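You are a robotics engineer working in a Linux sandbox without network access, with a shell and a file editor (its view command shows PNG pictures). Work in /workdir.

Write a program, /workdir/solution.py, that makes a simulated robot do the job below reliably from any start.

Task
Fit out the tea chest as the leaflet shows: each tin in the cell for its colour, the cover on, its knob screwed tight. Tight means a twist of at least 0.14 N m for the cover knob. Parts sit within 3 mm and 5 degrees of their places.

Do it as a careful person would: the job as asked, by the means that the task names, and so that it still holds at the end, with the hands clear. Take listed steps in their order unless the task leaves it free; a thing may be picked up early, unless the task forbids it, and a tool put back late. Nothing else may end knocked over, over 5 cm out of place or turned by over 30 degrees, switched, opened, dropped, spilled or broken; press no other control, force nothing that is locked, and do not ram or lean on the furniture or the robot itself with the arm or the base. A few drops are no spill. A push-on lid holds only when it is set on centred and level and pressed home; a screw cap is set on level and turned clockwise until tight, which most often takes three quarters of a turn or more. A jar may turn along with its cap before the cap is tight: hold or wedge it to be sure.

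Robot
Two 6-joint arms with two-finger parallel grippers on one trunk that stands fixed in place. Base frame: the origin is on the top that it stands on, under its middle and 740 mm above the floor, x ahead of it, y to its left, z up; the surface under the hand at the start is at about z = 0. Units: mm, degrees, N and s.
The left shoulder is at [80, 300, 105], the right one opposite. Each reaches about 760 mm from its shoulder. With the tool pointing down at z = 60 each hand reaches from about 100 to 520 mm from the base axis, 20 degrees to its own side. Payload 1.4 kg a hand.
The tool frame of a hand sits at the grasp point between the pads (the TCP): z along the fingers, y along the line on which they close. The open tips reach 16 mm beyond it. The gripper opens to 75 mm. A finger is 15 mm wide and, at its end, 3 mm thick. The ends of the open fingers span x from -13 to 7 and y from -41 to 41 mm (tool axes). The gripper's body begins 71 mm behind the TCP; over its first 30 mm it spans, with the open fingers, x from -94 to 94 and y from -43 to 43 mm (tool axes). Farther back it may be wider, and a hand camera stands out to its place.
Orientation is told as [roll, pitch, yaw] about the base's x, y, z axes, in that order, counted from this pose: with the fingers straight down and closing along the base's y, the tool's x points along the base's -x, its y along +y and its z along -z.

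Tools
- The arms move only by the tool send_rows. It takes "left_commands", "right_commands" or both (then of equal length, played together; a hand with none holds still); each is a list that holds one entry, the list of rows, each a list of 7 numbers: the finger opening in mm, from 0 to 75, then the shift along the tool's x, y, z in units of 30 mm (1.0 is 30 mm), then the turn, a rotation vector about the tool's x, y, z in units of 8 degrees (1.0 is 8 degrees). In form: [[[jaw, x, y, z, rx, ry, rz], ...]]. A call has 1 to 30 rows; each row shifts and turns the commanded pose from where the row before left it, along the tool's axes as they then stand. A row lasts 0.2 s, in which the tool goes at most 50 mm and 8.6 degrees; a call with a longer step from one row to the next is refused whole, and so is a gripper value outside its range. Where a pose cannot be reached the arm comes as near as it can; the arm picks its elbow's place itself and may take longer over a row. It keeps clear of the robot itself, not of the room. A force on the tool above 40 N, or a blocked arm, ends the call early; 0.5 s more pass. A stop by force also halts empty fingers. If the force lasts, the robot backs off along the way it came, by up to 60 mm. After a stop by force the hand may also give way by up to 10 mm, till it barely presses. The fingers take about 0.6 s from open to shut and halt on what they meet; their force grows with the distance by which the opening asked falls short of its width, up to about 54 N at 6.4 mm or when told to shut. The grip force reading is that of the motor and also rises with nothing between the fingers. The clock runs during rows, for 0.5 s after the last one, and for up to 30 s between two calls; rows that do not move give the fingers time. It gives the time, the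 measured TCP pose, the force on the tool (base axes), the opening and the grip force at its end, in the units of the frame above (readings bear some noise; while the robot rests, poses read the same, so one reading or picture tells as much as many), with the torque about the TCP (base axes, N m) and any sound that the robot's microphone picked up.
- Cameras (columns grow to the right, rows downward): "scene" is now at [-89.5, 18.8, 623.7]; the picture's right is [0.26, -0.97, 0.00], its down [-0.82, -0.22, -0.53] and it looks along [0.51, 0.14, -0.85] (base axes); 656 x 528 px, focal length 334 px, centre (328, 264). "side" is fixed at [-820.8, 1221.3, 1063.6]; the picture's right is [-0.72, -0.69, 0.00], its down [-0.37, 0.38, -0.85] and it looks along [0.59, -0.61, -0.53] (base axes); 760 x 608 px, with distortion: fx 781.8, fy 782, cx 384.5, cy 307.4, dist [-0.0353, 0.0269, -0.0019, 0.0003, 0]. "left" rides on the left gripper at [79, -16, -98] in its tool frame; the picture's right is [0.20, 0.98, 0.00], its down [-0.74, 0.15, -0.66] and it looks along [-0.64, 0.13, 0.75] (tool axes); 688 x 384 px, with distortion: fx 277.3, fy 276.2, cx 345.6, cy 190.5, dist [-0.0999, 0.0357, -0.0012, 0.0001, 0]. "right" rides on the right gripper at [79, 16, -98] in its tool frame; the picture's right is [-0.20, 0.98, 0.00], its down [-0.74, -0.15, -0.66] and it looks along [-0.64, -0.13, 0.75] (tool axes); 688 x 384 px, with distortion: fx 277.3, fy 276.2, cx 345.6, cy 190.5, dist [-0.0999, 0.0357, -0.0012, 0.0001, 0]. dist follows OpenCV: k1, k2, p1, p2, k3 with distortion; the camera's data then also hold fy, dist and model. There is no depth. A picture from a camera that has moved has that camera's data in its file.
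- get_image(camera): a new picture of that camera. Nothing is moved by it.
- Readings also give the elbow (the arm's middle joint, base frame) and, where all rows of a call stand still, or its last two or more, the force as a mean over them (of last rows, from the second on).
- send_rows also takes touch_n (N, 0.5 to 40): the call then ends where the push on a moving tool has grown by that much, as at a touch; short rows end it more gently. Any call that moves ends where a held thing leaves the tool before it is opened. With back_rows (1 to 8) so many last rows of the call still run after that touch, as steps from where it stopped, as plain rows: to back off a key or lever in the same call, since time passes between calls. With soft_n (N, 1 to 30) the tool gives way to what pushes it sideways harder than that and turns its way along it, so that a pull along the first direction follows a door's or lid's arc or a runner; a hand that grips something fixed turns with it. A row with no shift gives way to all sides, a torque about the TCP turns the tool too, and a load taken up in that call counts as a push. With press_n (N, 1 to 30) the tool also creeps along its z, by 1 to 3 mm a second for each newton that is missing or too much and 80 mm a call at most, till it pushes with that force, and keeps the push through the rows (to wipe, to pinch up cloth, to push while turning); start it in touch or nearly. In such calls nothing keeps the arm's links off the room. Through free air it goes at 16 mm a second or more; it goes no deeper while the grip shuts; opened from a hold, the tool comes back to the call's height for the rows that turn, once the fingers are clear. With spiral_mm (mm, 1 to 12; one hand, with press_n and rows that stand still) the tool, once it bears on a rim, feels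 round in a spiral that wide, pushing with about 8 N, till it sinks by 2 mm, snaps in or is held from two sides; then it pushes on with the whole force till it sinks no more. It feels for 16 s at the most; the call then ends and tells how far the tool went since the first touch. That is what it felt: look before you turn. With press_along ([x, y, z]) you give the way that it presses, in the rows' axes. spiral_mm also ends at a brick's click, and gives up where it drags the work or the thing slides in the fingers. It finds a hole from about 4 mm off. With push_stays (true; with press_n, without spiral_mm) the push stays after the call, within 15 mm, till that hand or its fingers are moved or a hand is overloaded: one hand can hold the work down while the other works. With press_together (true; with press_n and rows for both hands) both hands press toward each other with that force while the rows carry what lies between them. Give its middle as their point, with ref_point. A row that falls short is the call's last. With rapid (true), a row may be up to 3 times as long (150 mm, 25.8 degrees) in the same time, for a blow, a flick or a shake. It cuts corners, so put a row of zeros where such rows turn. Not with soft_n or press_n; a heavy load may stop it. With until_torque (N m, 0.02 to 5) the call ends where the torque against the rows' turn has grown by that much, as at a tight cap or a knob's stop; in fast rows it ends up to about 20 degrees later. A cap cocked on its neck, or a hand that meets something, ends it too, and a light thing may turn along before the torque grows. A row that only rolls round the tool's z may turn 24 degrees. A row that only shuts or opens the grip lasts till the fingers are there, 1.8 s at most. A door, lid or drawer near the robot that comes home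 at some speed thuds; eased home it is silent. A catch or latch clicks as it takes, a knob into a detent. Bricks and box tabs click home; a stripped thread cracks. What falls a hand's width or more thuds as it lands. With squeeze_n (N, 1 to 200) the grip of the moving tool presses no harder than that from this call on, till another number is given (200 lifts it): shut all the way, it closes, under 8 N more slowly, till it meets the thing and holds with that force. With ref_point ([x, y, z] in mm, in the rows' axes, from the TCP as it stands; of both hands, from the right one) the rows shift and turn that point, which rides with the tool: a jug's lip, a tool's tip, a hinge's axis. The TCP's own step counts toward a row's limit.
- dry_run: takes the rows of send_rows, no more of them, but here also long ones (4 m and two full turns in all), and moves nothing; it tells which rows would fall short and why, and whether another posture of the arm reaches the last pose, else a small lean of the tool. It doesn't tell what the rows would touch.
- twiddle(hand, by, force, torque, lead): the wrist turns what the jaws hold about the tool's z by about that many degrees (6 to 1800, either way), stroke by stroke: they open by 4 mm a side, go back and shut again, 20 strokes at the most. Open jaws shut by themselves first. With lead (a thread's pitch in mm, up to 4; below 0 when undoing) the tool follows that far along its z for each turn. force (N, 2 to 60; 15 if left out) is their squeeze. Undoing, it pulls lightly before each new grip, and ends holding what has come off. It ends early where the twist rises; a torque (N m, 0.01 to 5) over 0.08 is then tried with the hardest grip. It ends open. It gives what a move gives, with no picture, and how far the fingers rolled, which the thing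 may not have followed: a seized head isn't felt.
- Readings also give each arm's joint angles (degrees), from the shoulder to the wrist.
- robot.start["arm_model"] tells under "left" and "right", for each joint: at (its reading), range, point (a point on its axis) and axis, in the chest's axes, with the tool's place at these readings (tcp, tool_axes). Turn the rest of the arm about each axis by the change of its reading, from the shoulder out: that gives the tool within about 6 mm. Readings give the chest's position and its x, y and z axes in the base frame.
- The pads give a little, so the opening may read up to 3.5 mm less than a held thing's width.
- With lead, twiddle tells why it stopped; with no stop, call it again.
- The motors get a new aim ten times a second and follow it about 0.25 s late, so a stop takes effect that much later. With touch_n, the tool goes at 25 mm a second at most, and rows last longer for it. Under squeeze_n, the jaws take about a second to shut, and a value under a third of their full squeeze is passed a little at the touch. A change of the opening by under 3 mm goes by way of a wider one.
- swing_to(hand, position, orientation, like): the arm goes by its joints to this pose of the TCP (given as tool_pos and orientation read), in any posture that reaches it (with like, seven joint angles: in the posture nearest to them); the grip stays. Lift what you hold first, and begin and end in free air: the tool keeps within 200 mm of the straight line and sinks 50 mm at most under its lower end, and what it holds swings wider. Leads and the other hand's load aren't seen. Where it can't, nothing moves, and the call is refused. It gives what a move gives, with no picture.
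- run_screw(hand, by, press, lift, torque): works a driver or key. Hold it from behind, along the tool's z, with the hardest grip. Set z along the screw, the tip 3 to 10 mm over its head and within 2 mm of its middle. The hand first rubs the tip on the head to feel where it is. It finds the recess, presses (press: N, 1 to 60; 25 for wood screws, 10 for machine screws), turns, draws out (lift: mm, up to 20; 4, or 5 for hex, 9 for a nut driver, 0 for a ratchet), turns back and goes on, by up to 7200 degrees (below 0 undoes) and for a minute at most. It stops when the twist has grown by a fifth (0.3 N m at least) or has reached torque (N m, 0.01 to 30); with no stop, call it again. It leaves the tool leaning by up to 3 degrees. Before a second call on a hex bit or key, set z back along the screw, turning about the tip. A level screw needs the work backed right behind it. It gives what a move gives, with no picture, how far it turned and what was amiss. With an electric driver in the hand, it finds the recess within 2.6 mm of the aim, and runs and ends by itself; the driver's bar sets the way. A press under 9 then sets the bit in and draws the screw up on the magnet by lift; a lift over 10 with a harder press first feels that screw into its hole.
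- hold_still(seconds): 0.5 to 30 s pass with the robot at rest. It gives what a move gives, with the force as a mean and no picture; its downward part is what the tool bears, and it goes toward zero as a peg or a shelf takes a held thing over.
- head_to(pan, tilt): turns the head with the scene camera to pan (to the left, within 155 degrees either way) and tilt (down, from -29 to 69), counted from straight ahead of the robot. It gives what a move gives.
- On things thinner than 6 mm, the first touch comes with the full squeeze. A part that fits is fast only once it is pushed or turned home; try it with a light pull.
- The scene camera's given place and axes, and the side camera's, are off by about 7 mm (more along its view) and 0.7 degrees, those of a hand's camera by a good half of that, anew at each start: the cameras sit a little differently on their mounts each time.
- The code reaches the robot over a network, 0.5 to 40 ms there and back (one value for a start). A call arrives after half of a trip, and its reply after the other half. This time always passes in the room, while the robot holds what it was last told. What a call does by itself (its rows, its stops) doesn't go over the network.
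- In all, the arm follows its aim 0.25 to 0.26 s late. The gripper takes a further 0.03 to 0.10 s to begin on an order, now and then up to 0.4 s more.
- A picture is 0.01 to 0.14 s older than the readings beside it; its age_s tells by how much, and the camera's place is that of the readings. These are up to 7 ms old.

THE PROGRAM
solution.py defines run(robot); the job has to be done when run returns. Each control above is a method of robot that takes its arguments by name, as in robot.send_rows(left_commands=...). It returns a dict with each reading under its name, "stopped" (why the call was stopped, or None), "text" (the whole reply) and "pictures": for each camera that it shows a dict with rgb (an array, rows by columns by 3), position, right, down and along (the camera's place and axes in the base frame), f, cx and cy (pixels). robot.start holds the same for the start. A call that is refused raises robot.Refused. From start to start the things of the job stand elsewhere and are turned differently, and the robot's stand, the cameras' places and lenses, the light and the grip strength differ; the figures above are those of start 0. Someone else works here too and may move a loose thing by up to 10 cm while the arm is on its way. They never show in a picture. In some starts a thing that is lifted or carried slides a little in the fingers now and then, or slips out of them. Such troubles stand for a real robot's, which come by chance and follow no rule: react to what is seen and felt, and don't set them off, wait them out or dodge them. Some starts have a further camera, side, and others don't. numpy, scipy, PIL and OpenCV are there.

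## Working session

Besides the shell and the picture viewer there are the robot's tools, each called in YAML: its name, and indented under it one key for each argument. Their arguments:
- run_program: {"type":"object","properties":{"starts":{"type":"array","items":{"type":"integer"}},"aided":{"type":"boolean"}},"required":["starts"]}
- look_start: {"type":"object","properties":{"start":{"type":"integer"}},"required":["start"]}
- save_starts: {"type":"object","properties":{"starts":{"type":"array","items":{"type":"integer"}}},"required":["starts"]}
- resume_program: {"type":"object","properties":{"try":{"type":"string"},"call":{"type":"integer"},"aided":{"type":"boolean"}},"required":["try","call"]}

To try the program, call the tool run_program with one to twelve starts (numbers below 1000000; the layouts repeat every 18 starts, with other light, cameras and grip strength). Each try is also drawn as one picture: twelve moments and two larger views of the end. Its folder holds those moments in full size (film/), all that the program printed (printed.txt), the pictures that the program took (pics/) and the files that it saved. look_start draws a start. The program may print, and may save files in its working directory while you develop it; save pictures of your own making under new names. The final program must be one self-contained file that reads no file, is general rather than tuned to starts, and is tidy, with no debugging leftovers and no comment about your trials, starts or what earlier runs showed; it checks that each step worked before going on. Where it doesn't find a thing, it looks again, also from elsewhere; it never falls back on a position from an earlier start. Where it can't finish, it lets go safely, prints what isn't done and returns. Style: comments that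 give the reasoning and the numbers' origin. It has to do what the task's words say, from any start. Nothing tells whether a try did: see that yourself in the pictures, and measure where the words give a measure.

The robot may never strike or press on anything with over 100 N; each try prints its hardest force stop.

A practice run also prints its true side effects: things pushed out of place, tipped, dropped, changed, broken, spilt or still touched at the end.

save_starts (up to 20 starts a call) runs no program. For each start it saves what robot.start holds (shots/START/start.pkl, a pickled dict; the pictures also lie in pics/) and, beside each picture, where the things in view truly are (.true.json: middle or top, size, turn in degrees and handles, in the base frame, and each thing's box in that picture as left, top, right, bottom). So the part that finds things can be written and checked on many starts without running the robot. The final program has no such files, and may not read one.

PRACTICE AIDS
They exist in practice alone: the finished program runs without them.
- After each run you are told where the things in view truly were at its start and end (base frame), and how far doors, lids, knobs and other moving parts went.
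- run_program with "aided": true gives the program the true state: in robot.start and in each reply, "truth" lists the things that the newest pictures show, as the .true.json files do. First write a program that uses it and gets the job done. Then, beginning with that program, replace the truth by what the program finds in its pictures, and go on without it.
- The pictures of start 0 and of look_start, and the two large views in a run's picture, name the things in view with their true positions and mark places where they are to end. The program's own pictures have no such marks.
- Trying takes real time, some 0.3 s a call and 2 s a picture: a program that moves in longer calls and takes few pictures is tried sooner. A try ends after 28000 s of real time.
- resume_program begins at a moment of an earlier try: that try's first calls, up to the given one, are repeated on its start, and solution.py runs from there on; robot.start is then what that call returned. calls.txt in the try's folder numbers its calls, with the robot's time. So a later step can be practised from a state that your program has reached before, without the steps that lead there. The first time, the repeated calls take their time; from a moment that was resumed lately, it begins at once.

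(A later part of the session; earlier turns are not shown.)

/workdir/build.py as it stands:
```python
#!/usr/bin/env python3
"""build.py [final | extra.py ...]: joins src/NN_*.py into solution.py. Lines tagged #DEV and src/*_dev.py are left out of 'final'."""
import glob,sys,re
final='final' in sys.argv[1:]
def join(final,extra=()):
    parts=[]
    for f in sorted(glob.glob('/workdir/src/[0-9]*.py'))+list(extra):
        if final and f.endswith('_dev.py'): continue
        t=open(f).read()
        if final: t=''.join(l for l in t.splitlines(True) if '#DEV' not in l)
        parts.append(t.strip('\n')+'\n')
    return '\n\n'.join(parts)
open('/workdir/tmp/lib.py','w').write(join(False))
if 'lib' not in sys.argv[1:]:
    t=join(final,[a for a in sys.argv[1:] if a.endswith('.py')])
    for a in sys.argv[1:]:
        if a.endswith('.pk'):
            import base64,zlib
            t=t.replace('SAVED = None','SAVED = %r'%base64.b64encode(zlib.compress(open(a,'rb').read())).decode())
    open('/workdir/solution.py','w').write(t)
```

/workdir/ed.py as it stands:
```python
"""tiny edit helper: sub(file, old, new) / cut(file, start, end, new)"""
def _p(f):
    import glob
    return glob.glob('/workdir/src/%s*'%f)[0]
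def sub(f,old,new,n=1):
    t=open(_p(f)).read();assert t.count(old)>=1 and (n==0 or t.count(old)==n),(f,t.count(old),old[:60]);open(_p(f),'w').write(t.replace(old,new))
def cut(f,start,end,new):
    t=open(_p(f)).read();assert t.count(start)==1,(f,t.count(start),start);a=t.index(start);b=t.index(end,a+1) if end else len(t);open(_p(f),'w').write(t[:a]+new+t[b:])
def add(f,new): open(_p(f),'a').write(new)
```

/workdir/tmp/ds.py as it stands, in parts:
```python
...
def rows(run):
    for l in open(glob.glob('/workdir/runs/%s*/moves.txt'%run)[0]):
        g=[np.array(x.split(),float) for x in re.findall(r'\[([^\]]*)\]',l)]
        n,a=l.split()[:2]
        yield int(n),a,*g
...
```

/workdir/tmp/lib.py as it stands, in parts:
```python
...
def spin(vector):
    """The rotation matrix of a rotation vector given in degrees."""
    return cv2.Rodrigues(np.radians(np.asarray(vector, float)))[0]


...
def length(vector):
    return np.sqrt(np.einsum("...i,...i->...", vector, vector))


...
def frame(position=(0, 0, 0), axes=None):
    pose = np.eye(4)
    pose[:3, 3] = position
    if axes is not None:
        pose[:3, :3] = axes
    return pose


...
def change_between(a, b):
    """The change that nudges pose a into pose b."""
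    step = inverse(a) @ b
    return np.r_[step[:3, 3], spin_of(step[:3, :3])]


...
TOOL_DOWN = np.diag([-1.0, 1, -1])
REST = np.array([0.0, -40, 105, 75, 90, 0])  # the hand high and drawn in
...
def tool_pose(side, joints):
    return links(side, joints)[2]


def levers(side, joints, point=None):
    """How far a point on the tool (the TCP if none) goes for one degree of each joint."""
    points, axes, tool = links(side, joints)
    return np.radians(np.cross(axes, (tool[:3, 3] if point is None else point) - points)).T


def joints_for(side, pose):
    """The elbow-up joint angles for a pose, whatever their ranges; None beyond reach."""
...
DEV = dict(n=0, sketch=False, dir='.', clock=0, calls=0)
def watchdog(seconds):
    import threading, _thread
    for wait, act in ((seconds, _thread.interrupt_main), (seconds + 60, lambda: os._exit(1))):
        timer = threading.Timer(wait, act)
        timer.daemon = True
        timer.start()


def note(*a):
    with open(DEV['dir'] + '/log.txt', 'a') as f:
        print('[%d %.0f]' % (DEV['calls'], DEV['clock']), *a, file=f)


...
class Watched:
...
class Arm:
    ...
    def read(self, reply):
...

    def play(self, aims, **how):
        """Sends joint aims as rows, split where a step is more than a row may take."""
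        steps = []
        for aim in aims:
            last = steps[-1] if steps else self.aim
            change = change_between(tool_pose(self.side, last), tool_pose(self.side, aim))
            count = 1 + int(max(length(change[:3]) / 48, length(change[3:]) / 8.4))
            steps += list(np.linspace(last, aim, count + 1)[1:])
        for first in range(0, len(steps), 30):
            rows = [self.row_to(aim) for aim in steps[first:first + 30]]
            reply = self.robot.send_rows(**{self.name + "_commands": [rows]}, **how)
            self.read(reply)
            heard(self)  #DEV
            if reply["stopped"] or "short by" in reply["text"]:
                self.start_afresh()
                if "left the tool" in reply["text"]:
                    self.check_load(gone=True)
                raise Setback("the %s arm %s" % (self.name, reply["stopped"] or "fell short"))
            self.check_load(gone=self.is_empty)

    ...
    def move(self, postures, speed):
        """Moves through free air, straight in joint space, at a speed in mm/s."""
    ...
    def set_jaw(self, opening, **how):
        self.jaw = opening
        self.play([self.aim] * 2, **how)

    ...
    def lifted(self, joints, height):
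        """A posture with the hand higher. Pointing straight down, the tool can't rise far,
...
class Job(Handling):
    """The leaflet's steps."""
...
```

View /workdir/tmp/a.png

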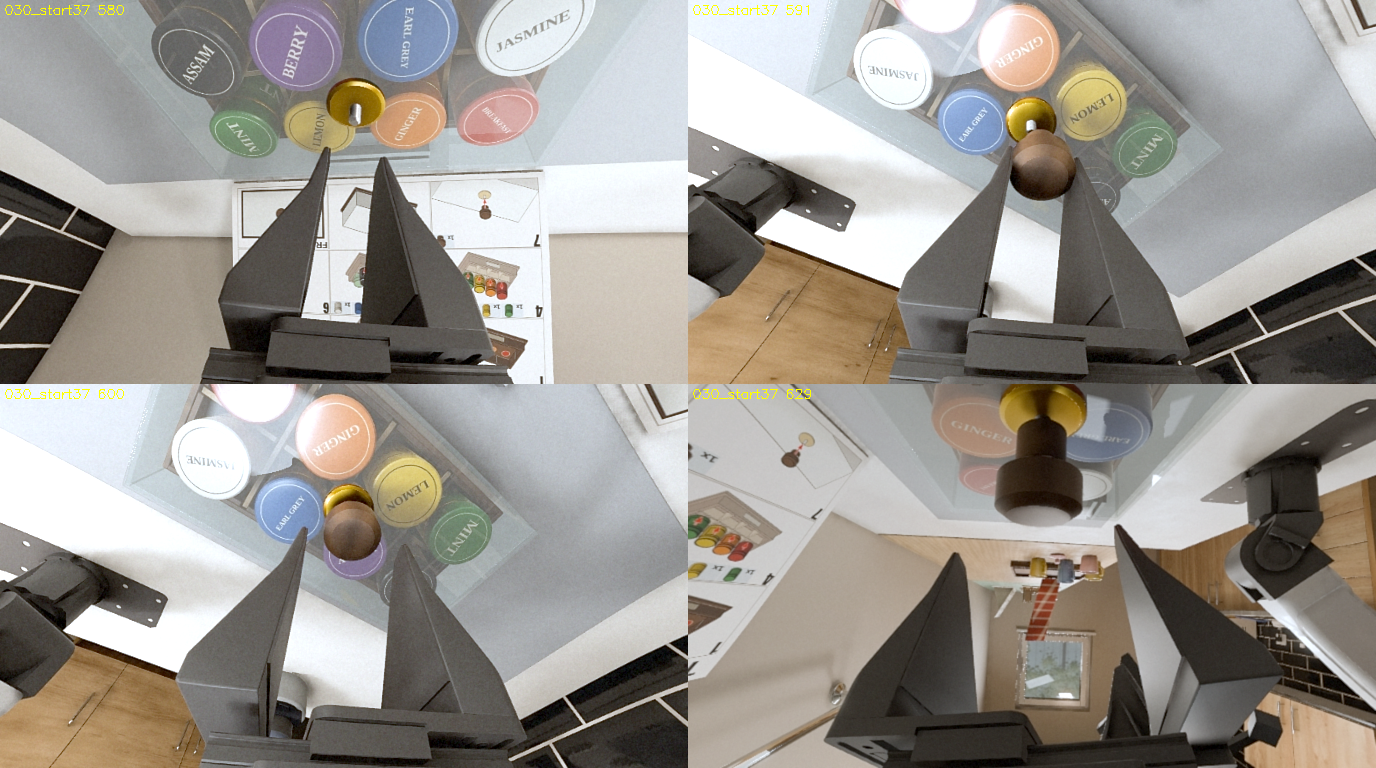

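```bash
cd /workdir && ./lg 030_start44 "^.77[0-9] " 150 | head -64; grep -E "^(86[0-9]|87[0-1]) " runs/030_start44/moves.txt | cut -c1-190; ./lg 030_start44 "^.51[0-9] " 170 | head -24;  grep -E "^(52[0-9]|55[6-9]|56[0-6]) " runs/030_start44/moves.txt | cut -c1-190
```

```text
[773 1139] refit knob [0.5 0.1 0.6 0.1 -0.2 0.] 62 merit 0.97 share 0.97 exposed 1.00 lines 0 [0.97 0.97 0.48 0.32]
[774 1140] settled 0 [0.53 1.46 2.16] [0.28 -0.38 0.06]
[775 1142] at hold [0.6 -0.3 1.9 -0.3 0.4 0.2] 56.0
[779 1145] settled 3 [-0.27 -0.86 1.39] [-0.11 -0.05 0.04]
[780 1146] gripped 28.4 [-0.1 0.3 0 0.1 0 -0.1]
[781 1147] CHECKPOINT held knob real 1297 cpu 347 mem 378
[784 1153] load knob [-0.08 -0.02 0.03 -0.44 0.59 -0.] 41 1.00 [0.51 0.13 0.45 0.4 0.47 0.2] w 28.4
[784 1153] refit cover [1.3 1.1 0.5 0.2 -0.1 0.] 42 merit 0.46 share 0.78 exposed 0.24 lines 0 [0.78]
[793 1159] settled 7 [0.89 0.66 1.61] [0.21 -0.1 0.09]
[794 1162] knob [1.13 0.14 5.77 0.08 0.65 0.11] [2 2 5.7]
[800 1170] refit knob [0.3 0.5 2.1 0.1 1.1 -0.] 62 merit 0.94 share 0.94 exposed 1.00 lines 0 [0.94]
[800 1170] CHECKPOINT on stud real 1317 cpu 348 mem 378
[800 1170] screw right 20 25.00000000024577 [31.87 17.05 82.96 78.82 65 -85.49] [42.31 15.09 85.55 74.76 114.43 75.19]
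[803 1174] refit knob [0.9 -0.4 -0.2 -0.3 -0.7 -0.] 70 merit 0.97 share 0.97 exposed 1.00 lines 0 [0.97 0.46]
[807 1185] stroke 0.03 0.37 28.8 [0.73 -1.62 3.7 0.66 0.45 -0.02]
[811 1198] stroke 0.05 0.08 28.8 [1.64 -1.73 3.82 0.8 0.49 0.09]
[815 1210] stroke 0.05 0.78 29.0 [1.77 -2.05 3.58 -0.04 0.67 -0.11]
[819 1222] stroke 0.06 0.79 29.0 [1.37 -1.86 2.92 0.02 0.48 -0.22]
[823 1234] stroke 0.08 0.58 28.6 [1.82 -2 4.06 0.08 0.53 -0.01]
[827 1247] stroke 0.05 0.48 28.6 [2.11 -1.75 4.26 0.37 0.61 -0.07]
[831 1259] stroke 0.06 0.88 29.0 [2.31 -2.32 5.19 0.39 0.68 -0.4]
[835 1272] stroke 0.06 0.68 29.0 [2.78 -1.82 5.42 0.32 0.89 -0.15]
[839 1284] stroke 0.08 0.39 28.8 [3.11 -1.99 6.23 0.49 0.52 -0.08]
[843 1296] stroke 0.05 0.58 28.6 [2.14 -2.2 7.39 0.49 0.22 -0.16]
[847 1309] stroke 0.07 0.18 28.8 [3.1 -2.43 6.87 0.6 0.56 0.15]
[851 1321] stroke 0.04 0.28 29.0 [3.27 -2.19 6.81 0.97 0.75 -0.12]
[855 1334] stroke 0.07 0.18 28.8 [4.15 -2.27 6.78 0.63 0.76 0.04]
[859 1346] stroke 0.27 1.38 29.0 [4.55 -2.26 6.56 0.34 0.31 -1.32]
[870 1357] settled 7 [2.47 3.1 6.56] [0.63 -0.63 0.19]
[871 1358] SETBACK the right arm doesn't come to its aim [([337.0, -86.0, 117.0], 143.0, 0)]
[872 1360] CHECKPOINT recover real 1460 cpu 350 mem 378
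[872 1360] screw right 20 25.00000000024577 [31.87 17.05 82.96 78.82 65 -85.49] [42.31 15.09 85.55 74.76 114.43 75.19]
[875 1362] refit knob [1.3 5.4 -3.7 -6.7 -2.4 -0.1] 27 merit 0.48 share 0.48 exposed 0.85 lines 0 [0.48 0.47]
[879 1373] stroke 0.14 0.94 28.8 [9.78 2.16 3.08 -0.84 1.6 -0.87]
[883 1386] stroke 0.17 0.94 28.8 [10.15 1.63 3.41 -0.61 1.72 -0.96]
[894 1398] settled 7 [3.37 2.13 5.92] [0.58 -0.67 -0.21]
[895 1398] SETBACK the right arm doesn't come to its aim [([337.0, -86.0, 117.0], 143.0, 0)]
[896 1400] CHECKPOINT recover real 1489 cpu 351 mem 378
[896 1400] screw right 20 25.00000000024577 [31.87 17.05 82.96 78.82 65 -85.49] [42.31 15.09 85.55 74.76 114.43 75.19]
[899 1403] refit knob [-0.8 -2.9 -2.1 6.3 2.7 -0.1] 50 merit 0.96 share 0.96 exposed 0.76 lines 0 [0.96 0.43]
[903 1414] stroke 0.3 1.13 29.0 [3.89 -0.65 6.71 0.04 0.22 -0.95]
[914 1426] settled 7 [4.44 2.05 6.94] [0.66 -0.82 -0.08]
[915 1427] SETBACK the right arm doesn't come to its aim [([337.0, -86.0, 117.0], 143.0, 0)]
[916 1429] CHECKPOINT recover real 1507 cpu 352 mem 378
[916 1429] screw right 20 25.00000000024577 [31.87 17.05 82.96 78.82 65 -85.49] [42.31 15.09 85.55 74.76 114.43 75.19]
[919 1430] refit knob [0.3 -0.1 0 0.2 -0 -0.] 53 merit 0.95 share 0.95 exposed 0.78 lines 0 [0.95 0.51]
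[923 1442] stroke 0.24 1.25 29.0 [4.47 -1.21 7.13 -0.03 0.13 -1.23]
[934 1454] settled 7 [4.58 3.52 8.44] [0.74 -1 -0.09]
[935 1454] SETBACK the right arm doesn't come to its aim [([336.0, -87.0, 117.0], 143.0, 0)]
[936 1456] CHECKPOINT recover real 1524 cpu 353 mem 378
[936 1456] screw right 20 25.00000000024577 [31.87 17.05 82.96 78.82 65 -85.49] [42.31 15.09 85.55 74.76 114.43 75.19]
[939 1458] refit knob [0.1 0.2 -0 -0.3 -0.1 -0.] 54 merit 0.96 share 0.96 exposed 0.78 lines 0 [0.96 0.47]
[943 1469] stroke 0.17 0.99 29.2 [5.82 -1.1 7.38 -0.26 0.2 -1.08]
[954 1482] settled 7 [5.12 2.98 9.73] [1.08 -1.03 -0.2]
[955 1482] SETBACK the right arm doesn't come to its aim [([336.0, -87.0, 117.0], 143.0, 0)]
[956 1484] CHECKPOINT recover real 1542 cpu 354 mem 378
[956 1484] screw right 20 25.00000000024577 [31.87 17.05 82.96 78.82 65 -85.49] [42.31 15.09 85.55 74.76 114.43 75.19]
[959 1486] refit knob [-0.3 0.5 -0.2 0.6 -0.1 0.] 54 merit 0.96 share 0.96 exposed 0.78 lines 0 [0.96 0.53]
[963 1497] stroke 0.21 0.93 29.0 [4.27 -0.43 7.2 -0.11 -0.01 -0.97]
[974 1509] settled 7 [5.96 3.77 11.89] [0.99 -1.3 -0.19]
[975 1510] SETBACK the right arm doesn't come to its aim [([336.0, -86.0, 117.0], 143.0, 0)]
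[976 1512] CHECKPOINT recover real 1561 cpu 355 mem 378
[976 1512] screw right 20 25.00000000024577 [31.87 17.05 82.96 78.82 65 -85.49] [42.31 15.09 85.55 74.76 114.43 75.19]
[979 1514] refit knob [0.4 -0.4 -0 0.3 -0.3 0.] 53 merit 0.95 share 0.95 exposed 0.78 lines 0 [0.95 0.46]
860 r at [333.7 -86.8 123. ] q [ 43.  15.  87.  74. 114.  76.] lag [-0.1   1.27 -3.11  2.22  0.38  0.08] F [-1.6 -2.2 -1.5] M [0.03 0.04 0.07] w 43.9
861 r at [331.7 -89.1 126.6] q [ 38.   4. 101.  51.  90.  -1.] lag [-0.37  0.05 -1.82  0.79 -0.51 -0.35] F [1.  0.6 0.6] M [-0.03  0.02 -0.06] w 43.9
862 r at [332.1 -89.2 124. ] q [ 38.   5. 101.  52.  90.  -0.] lag [-0.45  1.09 -2.55  1.59 -0.19 -0.08] F [-2.2 -1.4 -2. ] M [-0.02 -0.03  0.04] w 43.9
863 r at [332.6 -90.1 123.8] q [ 37.   4. 101.  52.  90.  -0.] lag [-0.37 -0.23 -2.65  1.67 -0.66 -0.49] F [ 0.3  1.2 -0.5] M [ 0.01 -0.04 -0.01] w 43.9
864 r at [332.6 -90.1 125.6] q [ 37.   4. 101.  52.  90.  -1.] lag [-0.35 -0.02 -2.64  1.68 -0.61 -0.51] F [-0.5 -0.7  0.2] M [ 0.   -0.04 -0.01] w 43.9
865 r at [332.9 -90.4 125.2] q [ 37.   4. 101.  52.  90.  -1.] lag [-0.19  1.28 -2.63  1.68 -0.29 -0.22] F [-2.5  0.   0.4] M [-0.02  0.01 -0.05] w 43.9
866 r at [333.4 -90.3 123.4] q [ 37.   5. 101.  52.  90.  -0.] lag [-0.05  0.92 -2.54  1.66  0.29  0.33] F [-2.9 -1.7 -2.5] M [ 0.05 -0.04  0.08] w 43.9
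867 r at [333.8 -91.2 124.6] q [ 37.   4. 101.  52.  91.  -0.] lag [ 0.02 -0.25 -2.58  1.66 -0.04 -0.02] F [-0.1  0.9 -2.5] M [0.04 0.01 0.01] w 43.9
868 r at [333.4 -90.9 124.8] q [ 38.   4. 101.  52.  90.  -1.] lag [-0.09 -0.1  -2.57  1.64 -0.6  -0.42] F [ 1.1  0.7 -0.2] M [ 0.01  0.04 -0.05] w 43.9
869 r at [333.9 -91.4 124.8] q [ 37.   4. 101.  52.  90.  -1.] lag [-0.25  0.24 -2.57  1.65 -0.6  -0.22] F [-0.3 -0.5 -0.5] M [ 0.   -0.02  0.  ] w 43.9
870 r at [333.5 -90.7 124.9] q [ 37.   4. 101.  52.  90.  -1.] lag [-0.18  1.06 -2.55  1.67 -0.39 -0.04] F [-0.7 -0.4  0.3] M [ 0.02 -0.03  0.  ] w 43.9
871 r at [331.2 -92.3 118.6] q [ 37.   4. 102.  51.  90.  -1.] lag [-0.08  0.03 -1.39  0.79 -0.11  0.  ] F [ 0.1 -0.1  0.3] M [-0.01  0.04  0.01] w 43.9
[511 830] settled 2 [1.71 1.43 -1.1] [0.04 -0.14 0.03]
[512 832] at hold [0.1 -0.3 -0.5 -0 -0.3 0.] 70.0
[513 834] gripped 46.8 [-0.4 0.3 0.5 -0 -0.1 0.]
[514 835] CHECKPOINT held earl grey tin real 1029 cpu 305 mem 378
[519 845] load earl grey tin [0 -0.07 -0.35 -0.08 -0.12 0.] 96 0.88 [0.13 0.05 0.12 0.09 0.13 0.2] w 46.8
[519 845] chest [1.08 1.38 0.06 0.13 0.13 0.35] 172 0.88 [0.09 0.07 0.11 0.05 0.08 0.04]
[528 852] settled 7 [-3.83 3.17 -1.94] [0.41 0.34 -0.05]
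[529 853] SETBACK the left arm doesn't come to its aim [([314.0, -61.0, 105.0], -95.0, 1)]
[530 855] CHECKPOINT recover real 1046 cpu 307 mem 378
[532 856] load earl grey tin [0.13 0.11 0.25 0.21 0.19 -0.] 93 0.85 [0.13 0.05 0.13 0.09 0.13 0.2] w 46.8
[532 856] plan earl grey tin 1 15.7 left home tilt 15 [2 0 31.] [53 35 46 81 91 16.] [53 33 70 64 92 19.]
[536 862] load earl grey tin [-0.19 -0.12 -0.29 -0.21 -0.19 0.] 95 0.87 [0.13 0.05 0.12 0.09 0.13 0.2] w 46.8
[536 862] chest [-0.15 0.44 -0.88 0.22 0.17 0.02] 199 0.91 [0.09 0.05 0.09 0.05 0.09 0.05]
[545 869] settled 7 [-2.04 2.5 -1.73] [0.21 0.22 -0.03]
[546 870] tin [2.45 -3.13 26.84]
[555 878] settled 7 [-2.33 2.83 -2.81] [0.35 0.24 -0.08]
[556 879] tin [2.81 -3.03 3.22]
[565 886] settled 7 [-1.98 3.76 -2.7] [0.55 0.26 0.]
[566 886] SETBACK the left arm doesn't come to its aim [([312.0, -60.0, 62.0], -92.0, 0)]
[567 888] CHECKPOINT recover real 1077 cpu 311 mem 378
[569 889] load earl grey tin [0.01 -0.01 0.05 -0.02 0.06 0.] 96 0.88 [0.13 0.05 0.12 0.09 0.13 0.2] w 46.8
[569 889] plan earl grey tin 1 15.3 left home tilt 15 [2 0 31.] [53 36 51 78 92 19.] [53 33 71 63 91 13.]
[573 895] load earl grey tin [0.01 -0.03 -0.05 -0.04 -0.07 0.] 96 0.88 [0.13 0.05 0.12 0.09 0.13 0.2] w 46.8
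[573 895] chest [0.35 -0.05 -1.04 0.13 0.12 -0.09] 188 0.91 [0.09 0.05 0.09 0.04 0.09 0.04]
520 l at [314.5 -57.6 127.8] q [53. 35. 57. 75. 91. 16.] lag [ 0.77 -2.2   2.75 -1.79  0.2   0.48] F [ 4.4 -4.5  1.5] M [ 0.01  0.07 -0.02] w 46.8
521 l at [312.1 -59.3 127.7] q [53. 35. 57. 74. 91. 16.] lag [ 0.56 -2.04  2.28 -1.45  0.14  0.4 ] F [ 0.3  0.7 -2.5] M [-0.01  0.   -0.01] w 46.8
522 l at [307.7 -57.4 128.5] q [54. 35. 57. 76. 92. 16.] lag [ 0.27 -1.38  1.45 -0.74 -0.19  0.39] F [ 0.   2.1 -1.5] M [-0.05  0.03 -0.04] w 46.8
523 l at [310.6 -60.8 134.4] q [54. 35. 56. 75. 92. 16.] lag [-0.03 -1.4   2.44 -1.48 -0.    0.27] F [ 1.7 -3.4  1.5] M [ 0.02  0.07 -0.05] w 46.8
524 l at [312.7 -61.  131.8] q [53. 35. 56. 75. 91. 15.] lag [-0.15 -2.2   3.32 -1.89 -0.32 -0.2 ] F [ 1.3 -2.   0.8] M [0.01 0.   0.05] w 46.8
525 l at [312.5 -60.1 130. ] q [53. 34. 57. 74. 91. 16.] lag [ 0.44 -2.07  2.64 -1.58 -0.01  0.26] F [ 3.2 -2.7  1.1] M [-0.01  0.02 -0.05] w 46.8
526 l at [312.2 -60.3 129.9] q [53. 35. 57. 74. 92. 16.] lag [ 0.39 -2.12  2.65 -1.58 -0.26 -0.01] F [-0.3  2.4 -1.6] M [-0.02 -0.01  0.  ] w 46.8
527 l at [312.2 -60.3 129.9] q [53. 35. 57. 74. 91. 16.] lag [ 0.27 -2.13  2.65 -1.58 -0.43  0.  ] F [ 1.4 -0.3 -1.5] M [0.   0.01 0.  ] w 46.8
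528 l at [312.5 -60.1 130. ] q [53. 34. 57. 74. 91. 16.] lag [ 0.23 -2.13  2.66 -1.58 -0.26  0.02] F [ 1.3 -2.   0.6] M [-0.01  0.02  0.02] w 46.8
529 l at [313.5 -61.6 134.8] q [53. 35. 55. 75. 91. 16.] lag [ 0.17 -0.51  1.81 -1.08  0.01 -0.  ] F [-2.1  3.2 -2.9] M [-0.02 -0.02  0.02] w 46.8
556 l at [310.9 -60.   86.4] q [54. 33. 69. 64. 92. 19.] lag [ 0.19 -1.89  2.66 -1.94 -0.08  0.24] F [ 2.4 -3.5  0.3] M [ 0.04  0.03 -0.03] w 46.8
557 l at [309.6 -58.3  86.3] q [53. 33. 69. 64. 92. 19.] lag [-0.05 -1.74  1.6  -0.49 -0.26  0.23] F [ 0.8 -0.8 -0.2] M [-0.05 -0.01 -0.02] w 46.8
558 l at [307.8 -56.6  86.4] q [53. 33. 69. 65. 92. 19.] lag [ 0.07 -1.53  1.27 -0.75 -0.22  0.14] F [-0.9  0.8 -1.8] M [-0.03 -0.04  0.01] w 46.8
559 l at [308.9 -58.   88.7] q [53. 33. 69. 65. 92. 19.] lag [ 0.25 -1.49  1.67 -1.67 -0.09  0.08] F [ 0.8 -1.8 -1.8] M [ 0.04  0.05 -0.03] w 46.8
560 l at [309.6 -58.6  88.8] q [54. 33. 69. 65. 92. 19.] lag [ 0.19 -1.75  2.22 -1.9  -0.17  0.19] F [ 0.5 -0.5 -0.8] M [0.03 0.02 0.01] w 46.8
561 l at [310.5 -60.2  88.7] q [53. 33. 69. 64. 92. 19.] lag [ 0.01 -1.75  2.1  -1.42 -0.46  0.24] F [ 1.9 -2.5 -0.9] M [0.03 0.03 0.  ] w 46.8
562 l at [310.2 -60.4  88.6] q [53. 33. 69. 64. 92. 19.] lag [ 0.27 -1.75  2.1  -1.42 -0.39  0.24] F [ 1.3 -1.2 -0.7] M [0.02 0.01 0.02] w 46.8
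563 l at [310.4 -60.2  88.8] q [53. 33. 69. 64. 92. 19.] lag [ 0.18 -1.72  2.1  -1.43 -0.33  0.24] F [ 0.9 -1.1 -0.2] M [-0.01  0.04  0.02] w 46.8
564 l at [310.2 -60.5  88.9] q [53. 33. 69. 64. 92. 19.] lag [ 0.11 -1.72  2.12 -1.42 -0.38  0.24] F [ 0.5 -2.   0.2] M [0.06 0.05 0.  ] w 46.8
565 l at [309.5 -60.6  88.9] q [53. 33. 69. 64. 92. 19.] lag [ 0.24 -1.66  2.02 -1.4  -0.22  0.24] F [ 1.8 -2.   0.1] M [ 0.05  0.03 -0.01] w 46.8
566 l at [310.7 -60.9  92.3] q [53. 34. 67. 66. 92. 19.] lag [ 0.08 -0.62  1.68 -1.41 -0.09 -0.  ] F [-2.5  3.9 -3. ] M [-0.02 -0.03 -0.03] w 46.8
```

```bash
cd /workdir && for r in runs/030_start{41,52,56} runs/029_start{27,30,38}; do echo $r; grep stroke $r/log.txt | sed -n '1p;7p;13p' | cut -c1-120; done; grep -E "^(39[3-9]|40[0-9]) " runs/030_start44/moves.txt | cut -c1-190; grep "REPLY" runs/030_start44/log.txt; awk '$2=="r" && $1>396 && $1<800' runs/030_start44/moves.txt | awk 'NR%9==0' | cut -c1-170
```

```text
runs/030_start41
[670 1113]    stroke 0.06 -0.53 29.0 [ 0.78 -0.16  0.39 -0.15 -0.   -0.43]
[694 1186]    stroke 0.01 0.06 29.0 [ 1.35 -0.47  2.63  0.51 -0.49 -0.25]
[718 1260]    stroke 0.06 0.37 28.8 [ 0.69 -0.91  2.32  0.21 -1.5  -0.03]
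runs/030_start52
[665 1043]    stroke 0.08 -0.83 28.8 [-0.1  -0.26  2.5   0.17 -0.44 -0.62]
[689 1121]    stroke 0.08 -0.73 28.8 [-0.36 -0.92  1.31  0.2  -0.74 -0.62]
[713 1199]    stroke 0.2 -1.42 29.0 [ 0.2  -0.29  1.36 -0.3  -0.78 -1.35]
runs/030_start56
[847 1306]    stroke 0.04 1.20 28.8 [ 2.48 -0.79  0.3  -0.05  1.04 -0.07]
[871 1384]    stroke 0.06 0.90 29.2 [ 1.74 -0.64 -1.72  0.02  0.92  0.26]
[895 1464]    stroke 0.3 1.50 29.2 [ 0.35 -0.92 -0.96  0.11 -0.08 -0.62]
runs/029_start27
[545 844]    stroke 0.01 1.02 28.9 [-0.86  0.26  0.88  0.2   0.19 -0.25]
[569 921]    stroke 0.08 1.12 28.9 [-0.3   0.78  0.12 -0.27  0.39 -0.24]
[593 999]    stroke 0.06 1.31 28.9 [-0.72 -0.56  2.17 -0.34  0.57 -0.13]
runs/029_start30
[531 878]    stroke 0.09 -1.03 29.0 [ 0.26 -0.05 -1.27 -0.05  0.02 -0.42]
[555 956]    stroke 0.06 -1.13 29.0 [ 1.56 -0.01 -0.09 -0.03  0.63 -0.44]
[579 1034]    stroke 0.13 -1.73 28.8 [-0.08 -0.39 -0.39 -0.2   0.11 -0.97]
runs/029_start38
[532 858]    stroke 0.04 -0.10 28.9 [ 1.6  -1.05  1.6   0.45  0.06 -0.33]
[556 937]    stroke 0.05 -0.30 29.1 [ 3.43 -0.18 -0.88  0.01  0.11 -0.42]
[580 1016]    stroke 0.26 0.30 28.9 [ 3.24 -0.22 -0.86 -0.02  0.29 -0.89]
393 r at [157.1 -23.3  66.6] q [ 69.   7. 110.  55.  94.  23.] lag [ 0.06  0.8  -0.42  0.32  0.23  0.28] F [-0.4  0.3  0.7] M [-0.01 -0.01 -0.01] w 69.7
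394 r at [157.4 -23.5  65.4] q [ 69.   7. 110.  55.  94.  23.] lag [-0.12  0.51 -0.37  0.28  0.02  0.08] F [-0.7 -1.4  1. ] M [ 0.01 -0.01  0.04] w 46.6
395 r at [157.6 -22.9  96.7] q [ 69.   6. 104.  61.  94.  23.] lag [ 0.02 -0.87 -0.99  0.8  -0.05 -0.06] F [-0.2  0.3 -1. ] M [ 0.02 -0.01 -0.02] w 36.7
396 r at [157.9 -21.8 102. ] q [ 69.   6. 103.  62.  94.  23.] lag [-18.56  20.85 -35.36  15.99   0.46   3.95] F [0.4 1.1 1.3] M [-0.06  0.02  0.02] w 0.0
397 r at [157.3 -22.9 100.1] q [ 69.   6. 104.  62.  94.  23.] lag [-0.03 -0.   -0.52  0.28  0.01 -0.  ] F [0.5 1.2 1. ] M [-0.02  0.01  0.01] w 10.1
398 r at [157.9 -23.6 143.4] q [69.  5. 94. 72. 94. 23.] lag [ 0.12  0.6  -1.47  1.16 -0.02 -0.06] F [-0.4 -2.  -2.2] M [ 0.02 -0.02 -0.01] w 10.1
399 r at [130.7 -67.9 187.9] q [59. -7. 98. 79. 80. 38.] lag [-0.04 -0.38 -0.36  0.99 -0.21  0.55] F [0.9 1.8 1.6] M [ 0.05 -0.02  0.01] w 74.5
400 r at [131.  -68.1 187.9] q [59. -7. 98. 79. 80. 38.] lag [ 0.06 -0.37 -0.37  0.97 -0.21  0.55] F [0.5 1.6 1.3] M [ 0.03 -0.05 -0.01] w 74.5
402 r at [ 130.1 -124.9  172.4] q [113. -40. 136.  60. 140. -28.] lag [ 0.39 -0.04  0.23 -0.72  0.9  -0.67] F [ 0.2  0.4 -0.5] M [-0.07  0.05 -0.01] w 74.5
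403 r at [ 130.1 -125.   172.2] q [113. -40. 136.  60. 140. -28.] lag [ 0.4  -0.02  0.2  -0.71  0.96 -0.66] F [-0.   0.6  0.8] M [ 0.    0.03 -0.02] w 74.5
405 r at [128.9 -90.7 189.1] q [ 45. -52. 139.  49.  69.  83.] lag [ 0.09 -0.32  0.33 -0.78 -0.12  1.04] F [-0.6  1.8  2.2] M [-0.05  0.03 -0.02] w 74.5
406 r at [128.7 -90.9 188.9] q [ 45. -52. 139.  49.  69.  84.] lag [ 0.09 -0.01  0.08 -0.65 -0.11  0.74] F [0.2 0.8 1.4] M [-0.04  0.01  0.02] w 74.5
408 l at [150.8 194.3  91.8] q [ 14.  -1. 126.  83.  71.  34.] lag [-0.18  0.07  1.12  0.45 -0.23 -0.37] F [0.8 0.3 0.3] M [ 0.   -0.03 -0.03] w 74.9
409 l at [151.1 196.8  70.6] q [ 13.   1. 129.  77.  72.  33.] lag [-0.69 -0.12  1.18 -0.54  0.31 -0.98] F [-0.8 -0.3  1. ] M [0.02 0.07 0.  ] w 74.9
[396 605] REPLY send_rows stopped in row 2 (right hand): the held thing left the tool; the commanded pose is now the measured one {'stopped in row 2 (right hand)': 'the held thing left the tool; the commanded pose is now the measured one'}
416 r at [ 227.4 -299.5  253.3] q [  2. -40. 105.  75.  92.   2.] lag [-2.32  0.65 -1.52  0.97 -1.31 -2.11] F [-0.4 -0.4 -2.7] M [ 0.06 -0.05  0.  ] w 74.5
473 r at [ 567.5 -399.5   49.5] q [-12.  39.  71.  41.  86. -10.] lag [ 0.22 -1.36 -0.71  0.24 -0.12  0.22] F [ 4.4 -2.   0. ] M [0.01 0.02 0.04] w 46.6
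614 r at [308.8 -61.8 140. ] q [ 44.  17.  81.  80. 104.  76.] lag [ 0.19  0.88 -1.71  1.04  0.24  0.15] F [-0.9 -1.3  0. ] M [ 0.08  0.03 -0.02] w 74.7
624 r at [310.5 -61.5  84.2] q [ 44.  17.  93.  68. 105.  76.] lag [ 0.21  0.63 -0.15 -0.07  0.01  0.18] F [0.5 0.5 2.9] M [-0.04  0.09  0.  ] w 46.6
634 r at [309.4 -60.2  84.3] q [ 44.  18.  92.  70.  75. -87.] lag [-0.11  0.02  0.01 -0.01  0.   -0.  ] F [1.4 1.2 3.3] M [ 0.04  0.06 -0.03] w 46.4
645 r at [ 444.3 -484.7   74.5] q [-26.  31.  76.  59.  92.   5.] lag [-0.06  0.86 -0.11  0.2  -0.57  0.23] F [ 0.1 -0.2  0.4] M [0.01 0.06 0.04] w 69.5
655 r at [ 305.8 -119.8  127.4] q [ 36.   4.  99.  63.  87. -12.] lag [ 0.09 -0.33 -1.86  0.21 -0.26  0.24] F [ 0.4 -1.1 -1. ] M [-0.01  0.04  0.03] w 46.6
664 r at [ 306.8 -118.4   86.3] q [ 36.   6. 107.  54.  87. -12.] lag [ 0.23  0.42 -0.31 -0.01  0.08  0.08] F [-0.1 -1.7  0. ] M [-0.05  0.03  0.03] w 46.6
673 r at [ 304.3 -119.9  114.7] q [ 36.   4. 103.  60.  88. -12.] lag [ 0.02 -0.13 -2.09  1.38 -0.04 -0.05] F [ 0.3 -0.3 -1.2] M [ 0.02 -0.01  0.07] w 54.7
684 r at [ 305.6 -177.9  134.6] q [ 28.   6.  95.  75.  88. -18.] lag [ 0.26  0.79 -1.96  0.46 -0.22  0.13] F [-1.3 -1.4 -0.4] M [-0.06  0.02  0.03] w 46.6
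694 r at [ 304.6 -176.2   88. ] q [ 29.   8. 105.  65.  88. -18.] lag [-0.37  0.76 -0.58  0.28 -0.39  0.05] F [-0.5  0.8  2.4] M [ 0.03 -0.05  0.04] w 46.6
703 r at [ 304.5 -176.7   88.5] q [ 29.   7. 105.  65.  88. -19.] lag [-0.33  0.88 -1.84  1.47 -0.1  -0.37] F [-1.6  0.6 -1.6] M [ 0.   -0.06  0.  ] w 46.6
712 r at [ 302.9 -176.4  118.1] q [ 29.   7.  99.  72.  88. -18.] lag [-0.28 -0.23 -1.82  1.17 -0.44 -0.09] F [-0.4  0.2 -1.4] M [-0.01  0.    0.  ] w 54.7
770 r at [203.1 100.2  95.7] q [ 70.  31.  70.  65.  84. -22.] lag [-0.09  1.97 -3.14  0.82 -0.3  -0.6 ] F [ 0.7 -0.9 -0.5] M [-0.03  0.02 -0.03] w 74.7
780 r at [203.8 103.6  39.1] q [ 70.  33.  80.  53.  84. -22.] lag [-0.05 -0.95 -0.58  0.32  0.18 -0.21] F [-0.1 -0.3  0.3] M [0.01 0.07 0.  ] w 28.4
790 r at [338.5 -88.1 150.5] q [37. 14. 82. 70. 92.  5.] lag [ 0.01 -0.27 -1.31  0.2   0.27  0.41] F [-0.1  1.   0.5] M [-0.02  0.03  0.05] w 28.4
799 r at [335.3 -88.  156.5] q [ 37.  18.  75.  84. 103.  69.] lag [ 0.06  1.12 -2.25  1.48 -0.29 -0.19] F [-1.8 -1.7 -1.5] M [ 0.01 -0.05 -0.04] w 44.5
```

```bash
cd /workdir && cat > tmp/e2.py <<'E'
from scipy.spatial.transform import Rotation
def run(robot):
    robot = Watched(robot); watchdog(500)
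    job = DEV['job'] = Job(robot); arm = job.arms[1]
    base = np.array([37., 4, 95, 58, 90, 0])
    def probe(label):
        out=[]
        for s in (1,-1):
            arm.play([base - s*2, base - s, base]); out.append(arm.aim - arm.joints)
        note(label, np.mean(out,0), (out[0]-out[1])/2, levers(-1,base)@np.mean(out,0))
    def sync():
        T = tool_pose(arm.side, arm.aim)
        r = robot.swing_to(hand=arm.name, position=T[:3,3].tolist(), orientation=Rotation.from_matrix(T[:3,:3] @ TOOL_DOWN).as_euler('xyz', degrees=True).tolist(), like=np.insert(arm.aim,2,0).tolist())
        before=arm.joints; arm.read(r); arm.commanded=T
        note('sync', arm.joints-before, arm.aim-arm.joints); return r
    arm.move([arm.lifted(arm.joints,60), REST, base+[0,-8,0,0,0,0]], 200)
    base[1]-=8
    note(arm.reply['text'])
    probe('start'); probe('again')
    for k in range(2):
        for _ in range(10): arm.play([arm.aim])
        probe('noop')
    for k in range(2):
        for j in range(10): arm.set_jaw(44 if j%2 else 20)
        probe('jaw')
    T = tool_pose(-1, base); tools=[frame(T[:3,3],spin(y*Z))@frame(-T[:3,3])@T for y in range(72,-73,-8)]
    Q=[joints_for(-1,t) for t in tools]
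    for k in range(4):
        for j in range(4): arm.play(Q); arm.play(Q[::-1])
        probe('stroke')
    for k in range(3):
        for j in range(3): arm.play([REST]); arm.play([base])
        probe('far')
    note(sync()['text']); probe('synced'); sync(); sync(); probe('synced')
    for k in range(3):
        for j in range(3): arm.play([REST]); arm.play([base])
        sync(); probe('far+sync')
E
./build.py tmp/e2.py
```

```text
(no output)
```

run_program:
  starts: [44]
  aided: true

```text
start 44: the program crashed; ended at 54 s after 54 calls; force stops 0; side effects: none; picture: runs/031_start44/film.png
truly, at the start (base frame, mm): long divider middle [478.0, -85.0, 27.0], turned -90.0 degrees; short divider middle [248.0, 215.0, 27.0], turned -90.0 degrees; short divider middle [293.0, 215.0, 27.0], turned -90.0 degrees; short divider middle [338.0, 215.0, 27.0], turned -90.0 degrees; breakfast tea tin middle [156.0, -296.0, 35.0], turned 164.0 degrees; ginger tea tin middle [461.0, -277.0, 43.0], turned -85.0 degrees; lemon tea tin middle [352.0, -374.0, 43.0], turned -53.0 degrees; mint tea tin middle [368.0, -567.0, 24.0], turned -180.0 degrees; jasmine tea tin middle [182.0, -94.0, 39.0], turned -121.0 degrees; earl grey tea tin middle [567.0, -400.0, 24.0], turned -93.0 degrees; berry tea tin middle [445.0, -487.0, 43.0], turned 173.0 degrees; assam tea tin middle [122.0, -195.0, 35.0], turned 104.0 degrees; chest cover middle [534.0, 248.0, 55.0], turned 4.0 degrees; cover knob middle [205.0, 108.0, 24.0], turned -156.0 degrees; prep board middle [363.0, -85.0, 11.0], turned -90.0 degrees; tea chest middle [338.0, -85.0, 33.0], turned -90.0 degrees
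truly, at the end (base frame, mm): long divider middle [478.0, -85.0, 27.0], turned -90.0 degrees; short divider middle [248.0, 215.0, 27.0], turned -90.0 degrees; short divider middle [293.0, 215.0, 27.0], turned -90.0 degrees; short divider middle [338.0, 215.0, 27.0], turned -90.0 degrees; breakfast tea tin middle [156.0, -296.0, 35.0], turned 164.0 degrees; ginger tea tin middle [461.0, -277.0, 43.0], turned -85.0 degrees; lemon tea tin middle [352.0, -374.0, 43.0], turned -53.0 degrees; mint tea tin middle [368.0, -567.0, 24.0], turned -180.0 degrees; jasmine tea tin middle [182.0, -94.0, 39.0], turned -121.0 degrees; earl grey tea tin middle [567.0, -400.0, 24.0], turned -93.0 degrees; berry tea tin middle [445.0, -487.0, 43.0], turned 173.0 degrees; assam tea tin middle [122.0, -195.0, 35.0], turned 104.0 degrees; chest cover middle [534.0, 248.0, 55.0], turned 4.0 degrees; cover knob middle [205.0, 108.0, 24.0], turned -156.0 degrees; tea chest middle [338.0, -85.0, 33.0], turned -90.0 degrees; prep board middle [363.0, -85.0, 11.0], turned -90.0 degrees
Traceback (most recent call last):
  File "solution.py", line 2609, in run
    for j in range(4): arm.play(Q); arm.play(Q[::-1])
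                       ~~~~~~~~^^^
  File "solution.py", line 1408, in play
    reply = self.robot.send_rows(**{self.name + "_commands": [rows]}, **how)
  File "solution.py", line 1135, in call
    reply = getattr(self.robot, name)(**kw)
Refused: row 1 steps farther than a row can; nothing moved
```

```bash
cd /workdir && cut -c1-200 runs/031*/log.txt | grep -v "^left_\|^truth"
```

```text
[1 4] clock: 3.6
right_tool_pos: [326.6, -100.7, 195.8]
right_orientation: [0.7, -30.5, 36.2]
right_ft_force: [-1.8, -0.5, -2.2]
right_moment: [0.01, 0.0, -0.02]
right_gripper_width: 75.1
right_gripper_force: 0.1
right_joint angles: [36.4, -3.7, 0.0, 94.4, 58.8, 89.4, 0.2]
right_elbow: [62.1, -297.9, 368.0]
right joints allow a turn about the tool's z of: [120.0, -120.0]
chest position: [-0.0, -0.1, 105.1]
chest axes: [[1.0, 0.0, 0.0], [0.0, 1.0, 0.0], [0.0, 0.0, 1.0]]
head pan, tilt: [-7.8, 57.9]
[3 6] start [ 0.09 -0.25  0.04 -0.01  0.06  0.2 ] [0.41 0.85 0.64 0.3  0.34 0.4 ] [-0.68  0.11  1.18]
[5 8] again [ 0.03  0.   -0.35  0.25 -0.04 -0.  ] [0.33 0.51 0.35 0.75 0.16 0.4 ] [-0.12  0.27  1.62]
[17 18] noop [-0.03 -0.2   0.21 -0.09 -0.01 -0.1 ] [0.14 0.89 0.38 0.49 0.   0.2 ] [-0.32 -0.54  0.01]
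[29 27] noop [-0.15 -0.07 -0.19  0.14 -0.1  -0.1 ] [0.27 0.63 0.81 0.34 0.19 0.2 ] [ 0.28 -0.58  1.27]
[41 40] jaw [-0.02 -0.18  0.27 -0.05 -0.09  0.05] [0.2  0.48 0.84 0.35 0.1  0.15] [-0.82 -0.36 -0.49]
[53 54] jaw [-0.    0.3  -0.92  0.28  0.   -0.  ] [0.32 0.67 0.57 0.49 0.09 0.3 ] [1.72 1.27 3.32]
```

```bash
cd /workdir && cat > tmp/x.py <<'E'
from ed import *
cut('50',"    def play(self, aims, **how):","        for first in range(0, len(steps), 30):",'''    def split(self, a, b):
        """The step from one aim to another, halved until each piece is less than a row's
        50 mm and 8.6 degrees."""
        change = change_between(tool_pose(self.side, a), tool_pose(self.side, b))
        if length(change[:3]) < 49 and length(change[3:]) < 8.5:
            return [b]
        return self.split(a, (a + b) / 2) + self.split((a + b) / 2, b)

    def play(self, aims, **how):
        """Sends joint aims as rows."""
        steps = [step for a, b in zip([self.aim, *aims], aims) for step in self.split(a, b)]
''')
E
PYTHONPATH=. python3 tmp/x.py; sed -i 's/arm.play(\[base - s\*2, base - s, base\])/arm.play([base - s*a for a in (1,2,2.5,2.5,2.2,1.9,1.6,1.3,1,.8,.6,.4,.2,0)])/' tmp/e2.py; ./build.py tmp/e2.py
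```

```text
(no output)
```

run_program:
  starts: [44]
  aided: true

```text
start 44: the program ran to its end; ended at 405 s after 155 calls; force stops 0; side effects: none; picture: runs/032_start44/film.png
truly, at the start (base frame, mm): long divider middle [478.0, -85.0, 27.0], turned -90.0 degrees; short divider middle [248.0, 215.0, 27.0], turned -90.0 degrees; short divider middle [293.0, 215.0, 27.0], turned -90.0 degrees; short divider middle [338.0, 215.0, 27.0], turned -90.0 degrees; breakfast tea tin middle [156.0, -296.0, 35.0], turned 164.0 degrees; ginger tea tin middle [461.0, -277.0, 43.0], turned -85.0 degrees; lemon tea tin middle [352.0, -374.0, 43.0], turned -53.0 degrees; mint tea tin middle [368.0, -567.0, 24.0], turned -180.0 degrees; jasmine tea tin middle [182.0, -94.0, 39.0], turned -121.0 degrees; earl grey tea tin middle [567.0, -400.0, 24.0], turned -93.0 degrees; berry tea tin middle [445.0, -487.0, 43.0], turned 173.0 degrees; assam tea tin middle [122.0, -195.0, 35.0], turned 104.0 degrees; chest cover middle [534.0, 248.0, 55.0], turned 4.0 degrees; cover knob middle [205.0, 108.0, 24.0], turned -156.0 degrees; prep board middle [363.0, -85.0, 11.0], turned -90.0 degrees; tea chest middle [338.0, -85.0, 33.0], turned -90.0 degrees
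truly, at the end (base frame, mm): long divider middle [478.0, -85.0, 27.0], turned -90.0 degrees; short divider middle [248.0, 215.0, 27.0], turned -90.0 degrees; short divider middle [293.0, 215.0, 27.0], turned -90.0 degrees; short divider middle [338.0, 215.0, 27.0], turned -90.0 degrees; breakfast tea tin middle [156.0, -296.0, 35.0], turned 164.0 degrees; ginger tea tin middle [461.0, -277.0, 43.0], turned -85.0 degrees; lemon tea tin middle [352.0, -374.0, 43.0], turned -53.0 degrees; mint tea tin middle [368.0, -567.0, 24.0], turned -180.0 degrees; jasmine tea tin middle [182.0, -94.0, 39.0], turned -121.0 degrees; earl grey tea tin middle [567.0, -400.0, 24.0], turned -93.0 degrees; berry tea tin middle [445.0, -487.0, 43.0], turned 173.0 degrees; assam tea tin middle [122.0, -195.0, 35.0], turned 104.0 degrees; chest cover middle [534.0, 248.0, 55.0], turned 4.0 degrees; cover knob middle [205.0, 108.0, 24.0], turned -156.0 degrees; tea chest middle [338.0, -85.0, 33.0], turned -90.0 degrees; prep board middle [363.0, -85.0, 11.0], turned -90.0 degrees
```

```bash
cd /workdir && cut -c1-200 runs/032*/log.txt | grep -v "^left_\|^truth\|^chest\|^head" | tail -n +12
```

```text
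[5 17] again [-0.04 -0.13 -0.05  0.02 -0.05  0.05] [0.24 0.6  0.33 0.48 0.36 0.15] [-0.09 -0.11  0.94]
[17 31] noop [ 0.06 -0.16  0.11 -0.18 -0.    0.  ] [0.26 0.54 0.38 0.39 0.29 0.3 ] [-0.1   0.34  0.51]
[29 44] noop [ 0.1  -0.12 -0.07 -0.05  0.1  -0.05] [0.29 0.42 0.65 0.44 0.3  0.45] [0.02 0.34 1.1 ]
[41 62] jaw [-0.17  0.   -0.01 -0.06 -0.09 -0.05] [0.34 0.68 0.4  0.56 0.41 0.25] [ 0.65 -0.45  0.1 ]
[53 80] jaw [-0.1   0.27 -0.67  0.22 -0.1   0.1 ] [0.41 0.55 0.6  0.3  0.4  0.3 ] [1.38 0.79 2.06]
[64 128] stroke [-0.16  0.24 -0.41  0.1  -0.05 -0.05] [0.28 0.55 0.52 0.62 0.34 0.55] [1.48 0.09 0.89]
[75 176] stroke [-0.09  0.41 -0.65  0.19 -0.16  0.  ] [0.17 0.73 0.07 0.9  0.27 0.3 ] [1.51 1.05 1.26]
[86 224] stroke [-0.4   0.36 -0.43  0.02 -0.25 -0.15] [0.21 0.75 0.34 0.6  0.34 0.15] [ 2.45 -0.3   0.49]
[97 272] stroke [-0.27  0.48 -0.47 -0.   -0.19 -0.  ] [0.15 0.71 0.36 0.6  0.1  0.2 ] [2.37 0.48 0.05]
[105 291] far [-0.19  0.46 -0.45  0.02 -0.2  -0.05] [0.09 0.69 0.23 0.59 0.1  0.05] [1.93 0.75 0.05]
[113 310] far [-0.26  0.45 -0.41 -0.06 -0.19 -0.1 ] [0.35 0.65 0.2  0.75 0.3  0.4 ] [ 2.41  0.48 -0.01]
[121 330] far [-0.39  0.59 -0.67  0.09 -0.25 -0.1 ] [0.27 0.63 0.46 0.59 0.37 0.3 ] [3.02 0.24 0.5 ]
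[122 330] sync [-0.35  0.06 -0.33 -0.1  -0.22  0.01] [-0.31 -0.1  -0.8  -0.4  -0.4  -0.4 ]
[122 330] clock: 330.5
right_tool_pos: [322.8, -100.8, 189.7]
right_orientation: [-0.1, -29.7, 36.8]
right_ft_force: [-1.8, -0.1, -1.9]
right_moment: [-0.02, 0.0, -0.03]
right_gripper_width: 43.9
right_gripper_force: 0.1
right_joint angles: [37.3, -3.9, 0.0, 95.8, 58.4, 90.4, 0.4]
right_elbow: [61.9, -299.2, 368.1]
[124 337] synced [-0.1   0.04  0.    0.11 -0.1   0.05] [0.2  0.34 0.7  0.3  0.2  0.35] [-0.18 -0.43 -0.39]
[125 338] sync [-0.11  0.01 -0.04  0.05  0.01 -0.  ] [-0.19 -0.32 -0.65 -0.25 -0.31 -0.3 ]
[126 339] sync [0. 0. 0. 0. 0. 0.] [-0.19 -0.32 -0.65 -0.25 -0.31 -0.3 ]
[128 345] synced [ 0.15  0.11 -0.28  0.16  0.15  0.15] [0.25 0.61 0.29 0.73 0.35 0.35] [-0.02  0.7   0.79]
[135 359] sync [ 0.01  0.01  0.   -0.2  -0.01  0.  ] [ 0.11  0.5  -0.4  -0.6  -0.1   0.  ]
[137 365] far+sync [ 0.05 -0.01 -0.22  0.09  0.    0.15] [0.17 0.6  0.41 0.61 0.19 0.35] [0.02 0.48 1.17]
[144 379] sync [-0.12  0.61 -0.49  0.   -0.09 -0.  ] [-0.08  0.6  -0.89 -0.39 -0.11 -0.1 ]
[146 385] far+sync [-0.01 -0.18  0.06  0.04  0.1  -0.05] [0.28 0.59 0.35 0.66 0.31 0.25] [-0.25 -0.68  0.6 ]
[153 399] sync [ 0.08  0.79 -0.89  0.02  0.01 -0.  ] [ 0.21  0.51 -0.7  -0.41 -0.3  -0.3 ]
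[155 405] far+sync [-0.04  0.04 -0.14 -0.03  0.09  0.  ] [0.32 0.55 0.55 0.55 0.32 0.6 ] [ 0.79 -0.04  0.65]
```

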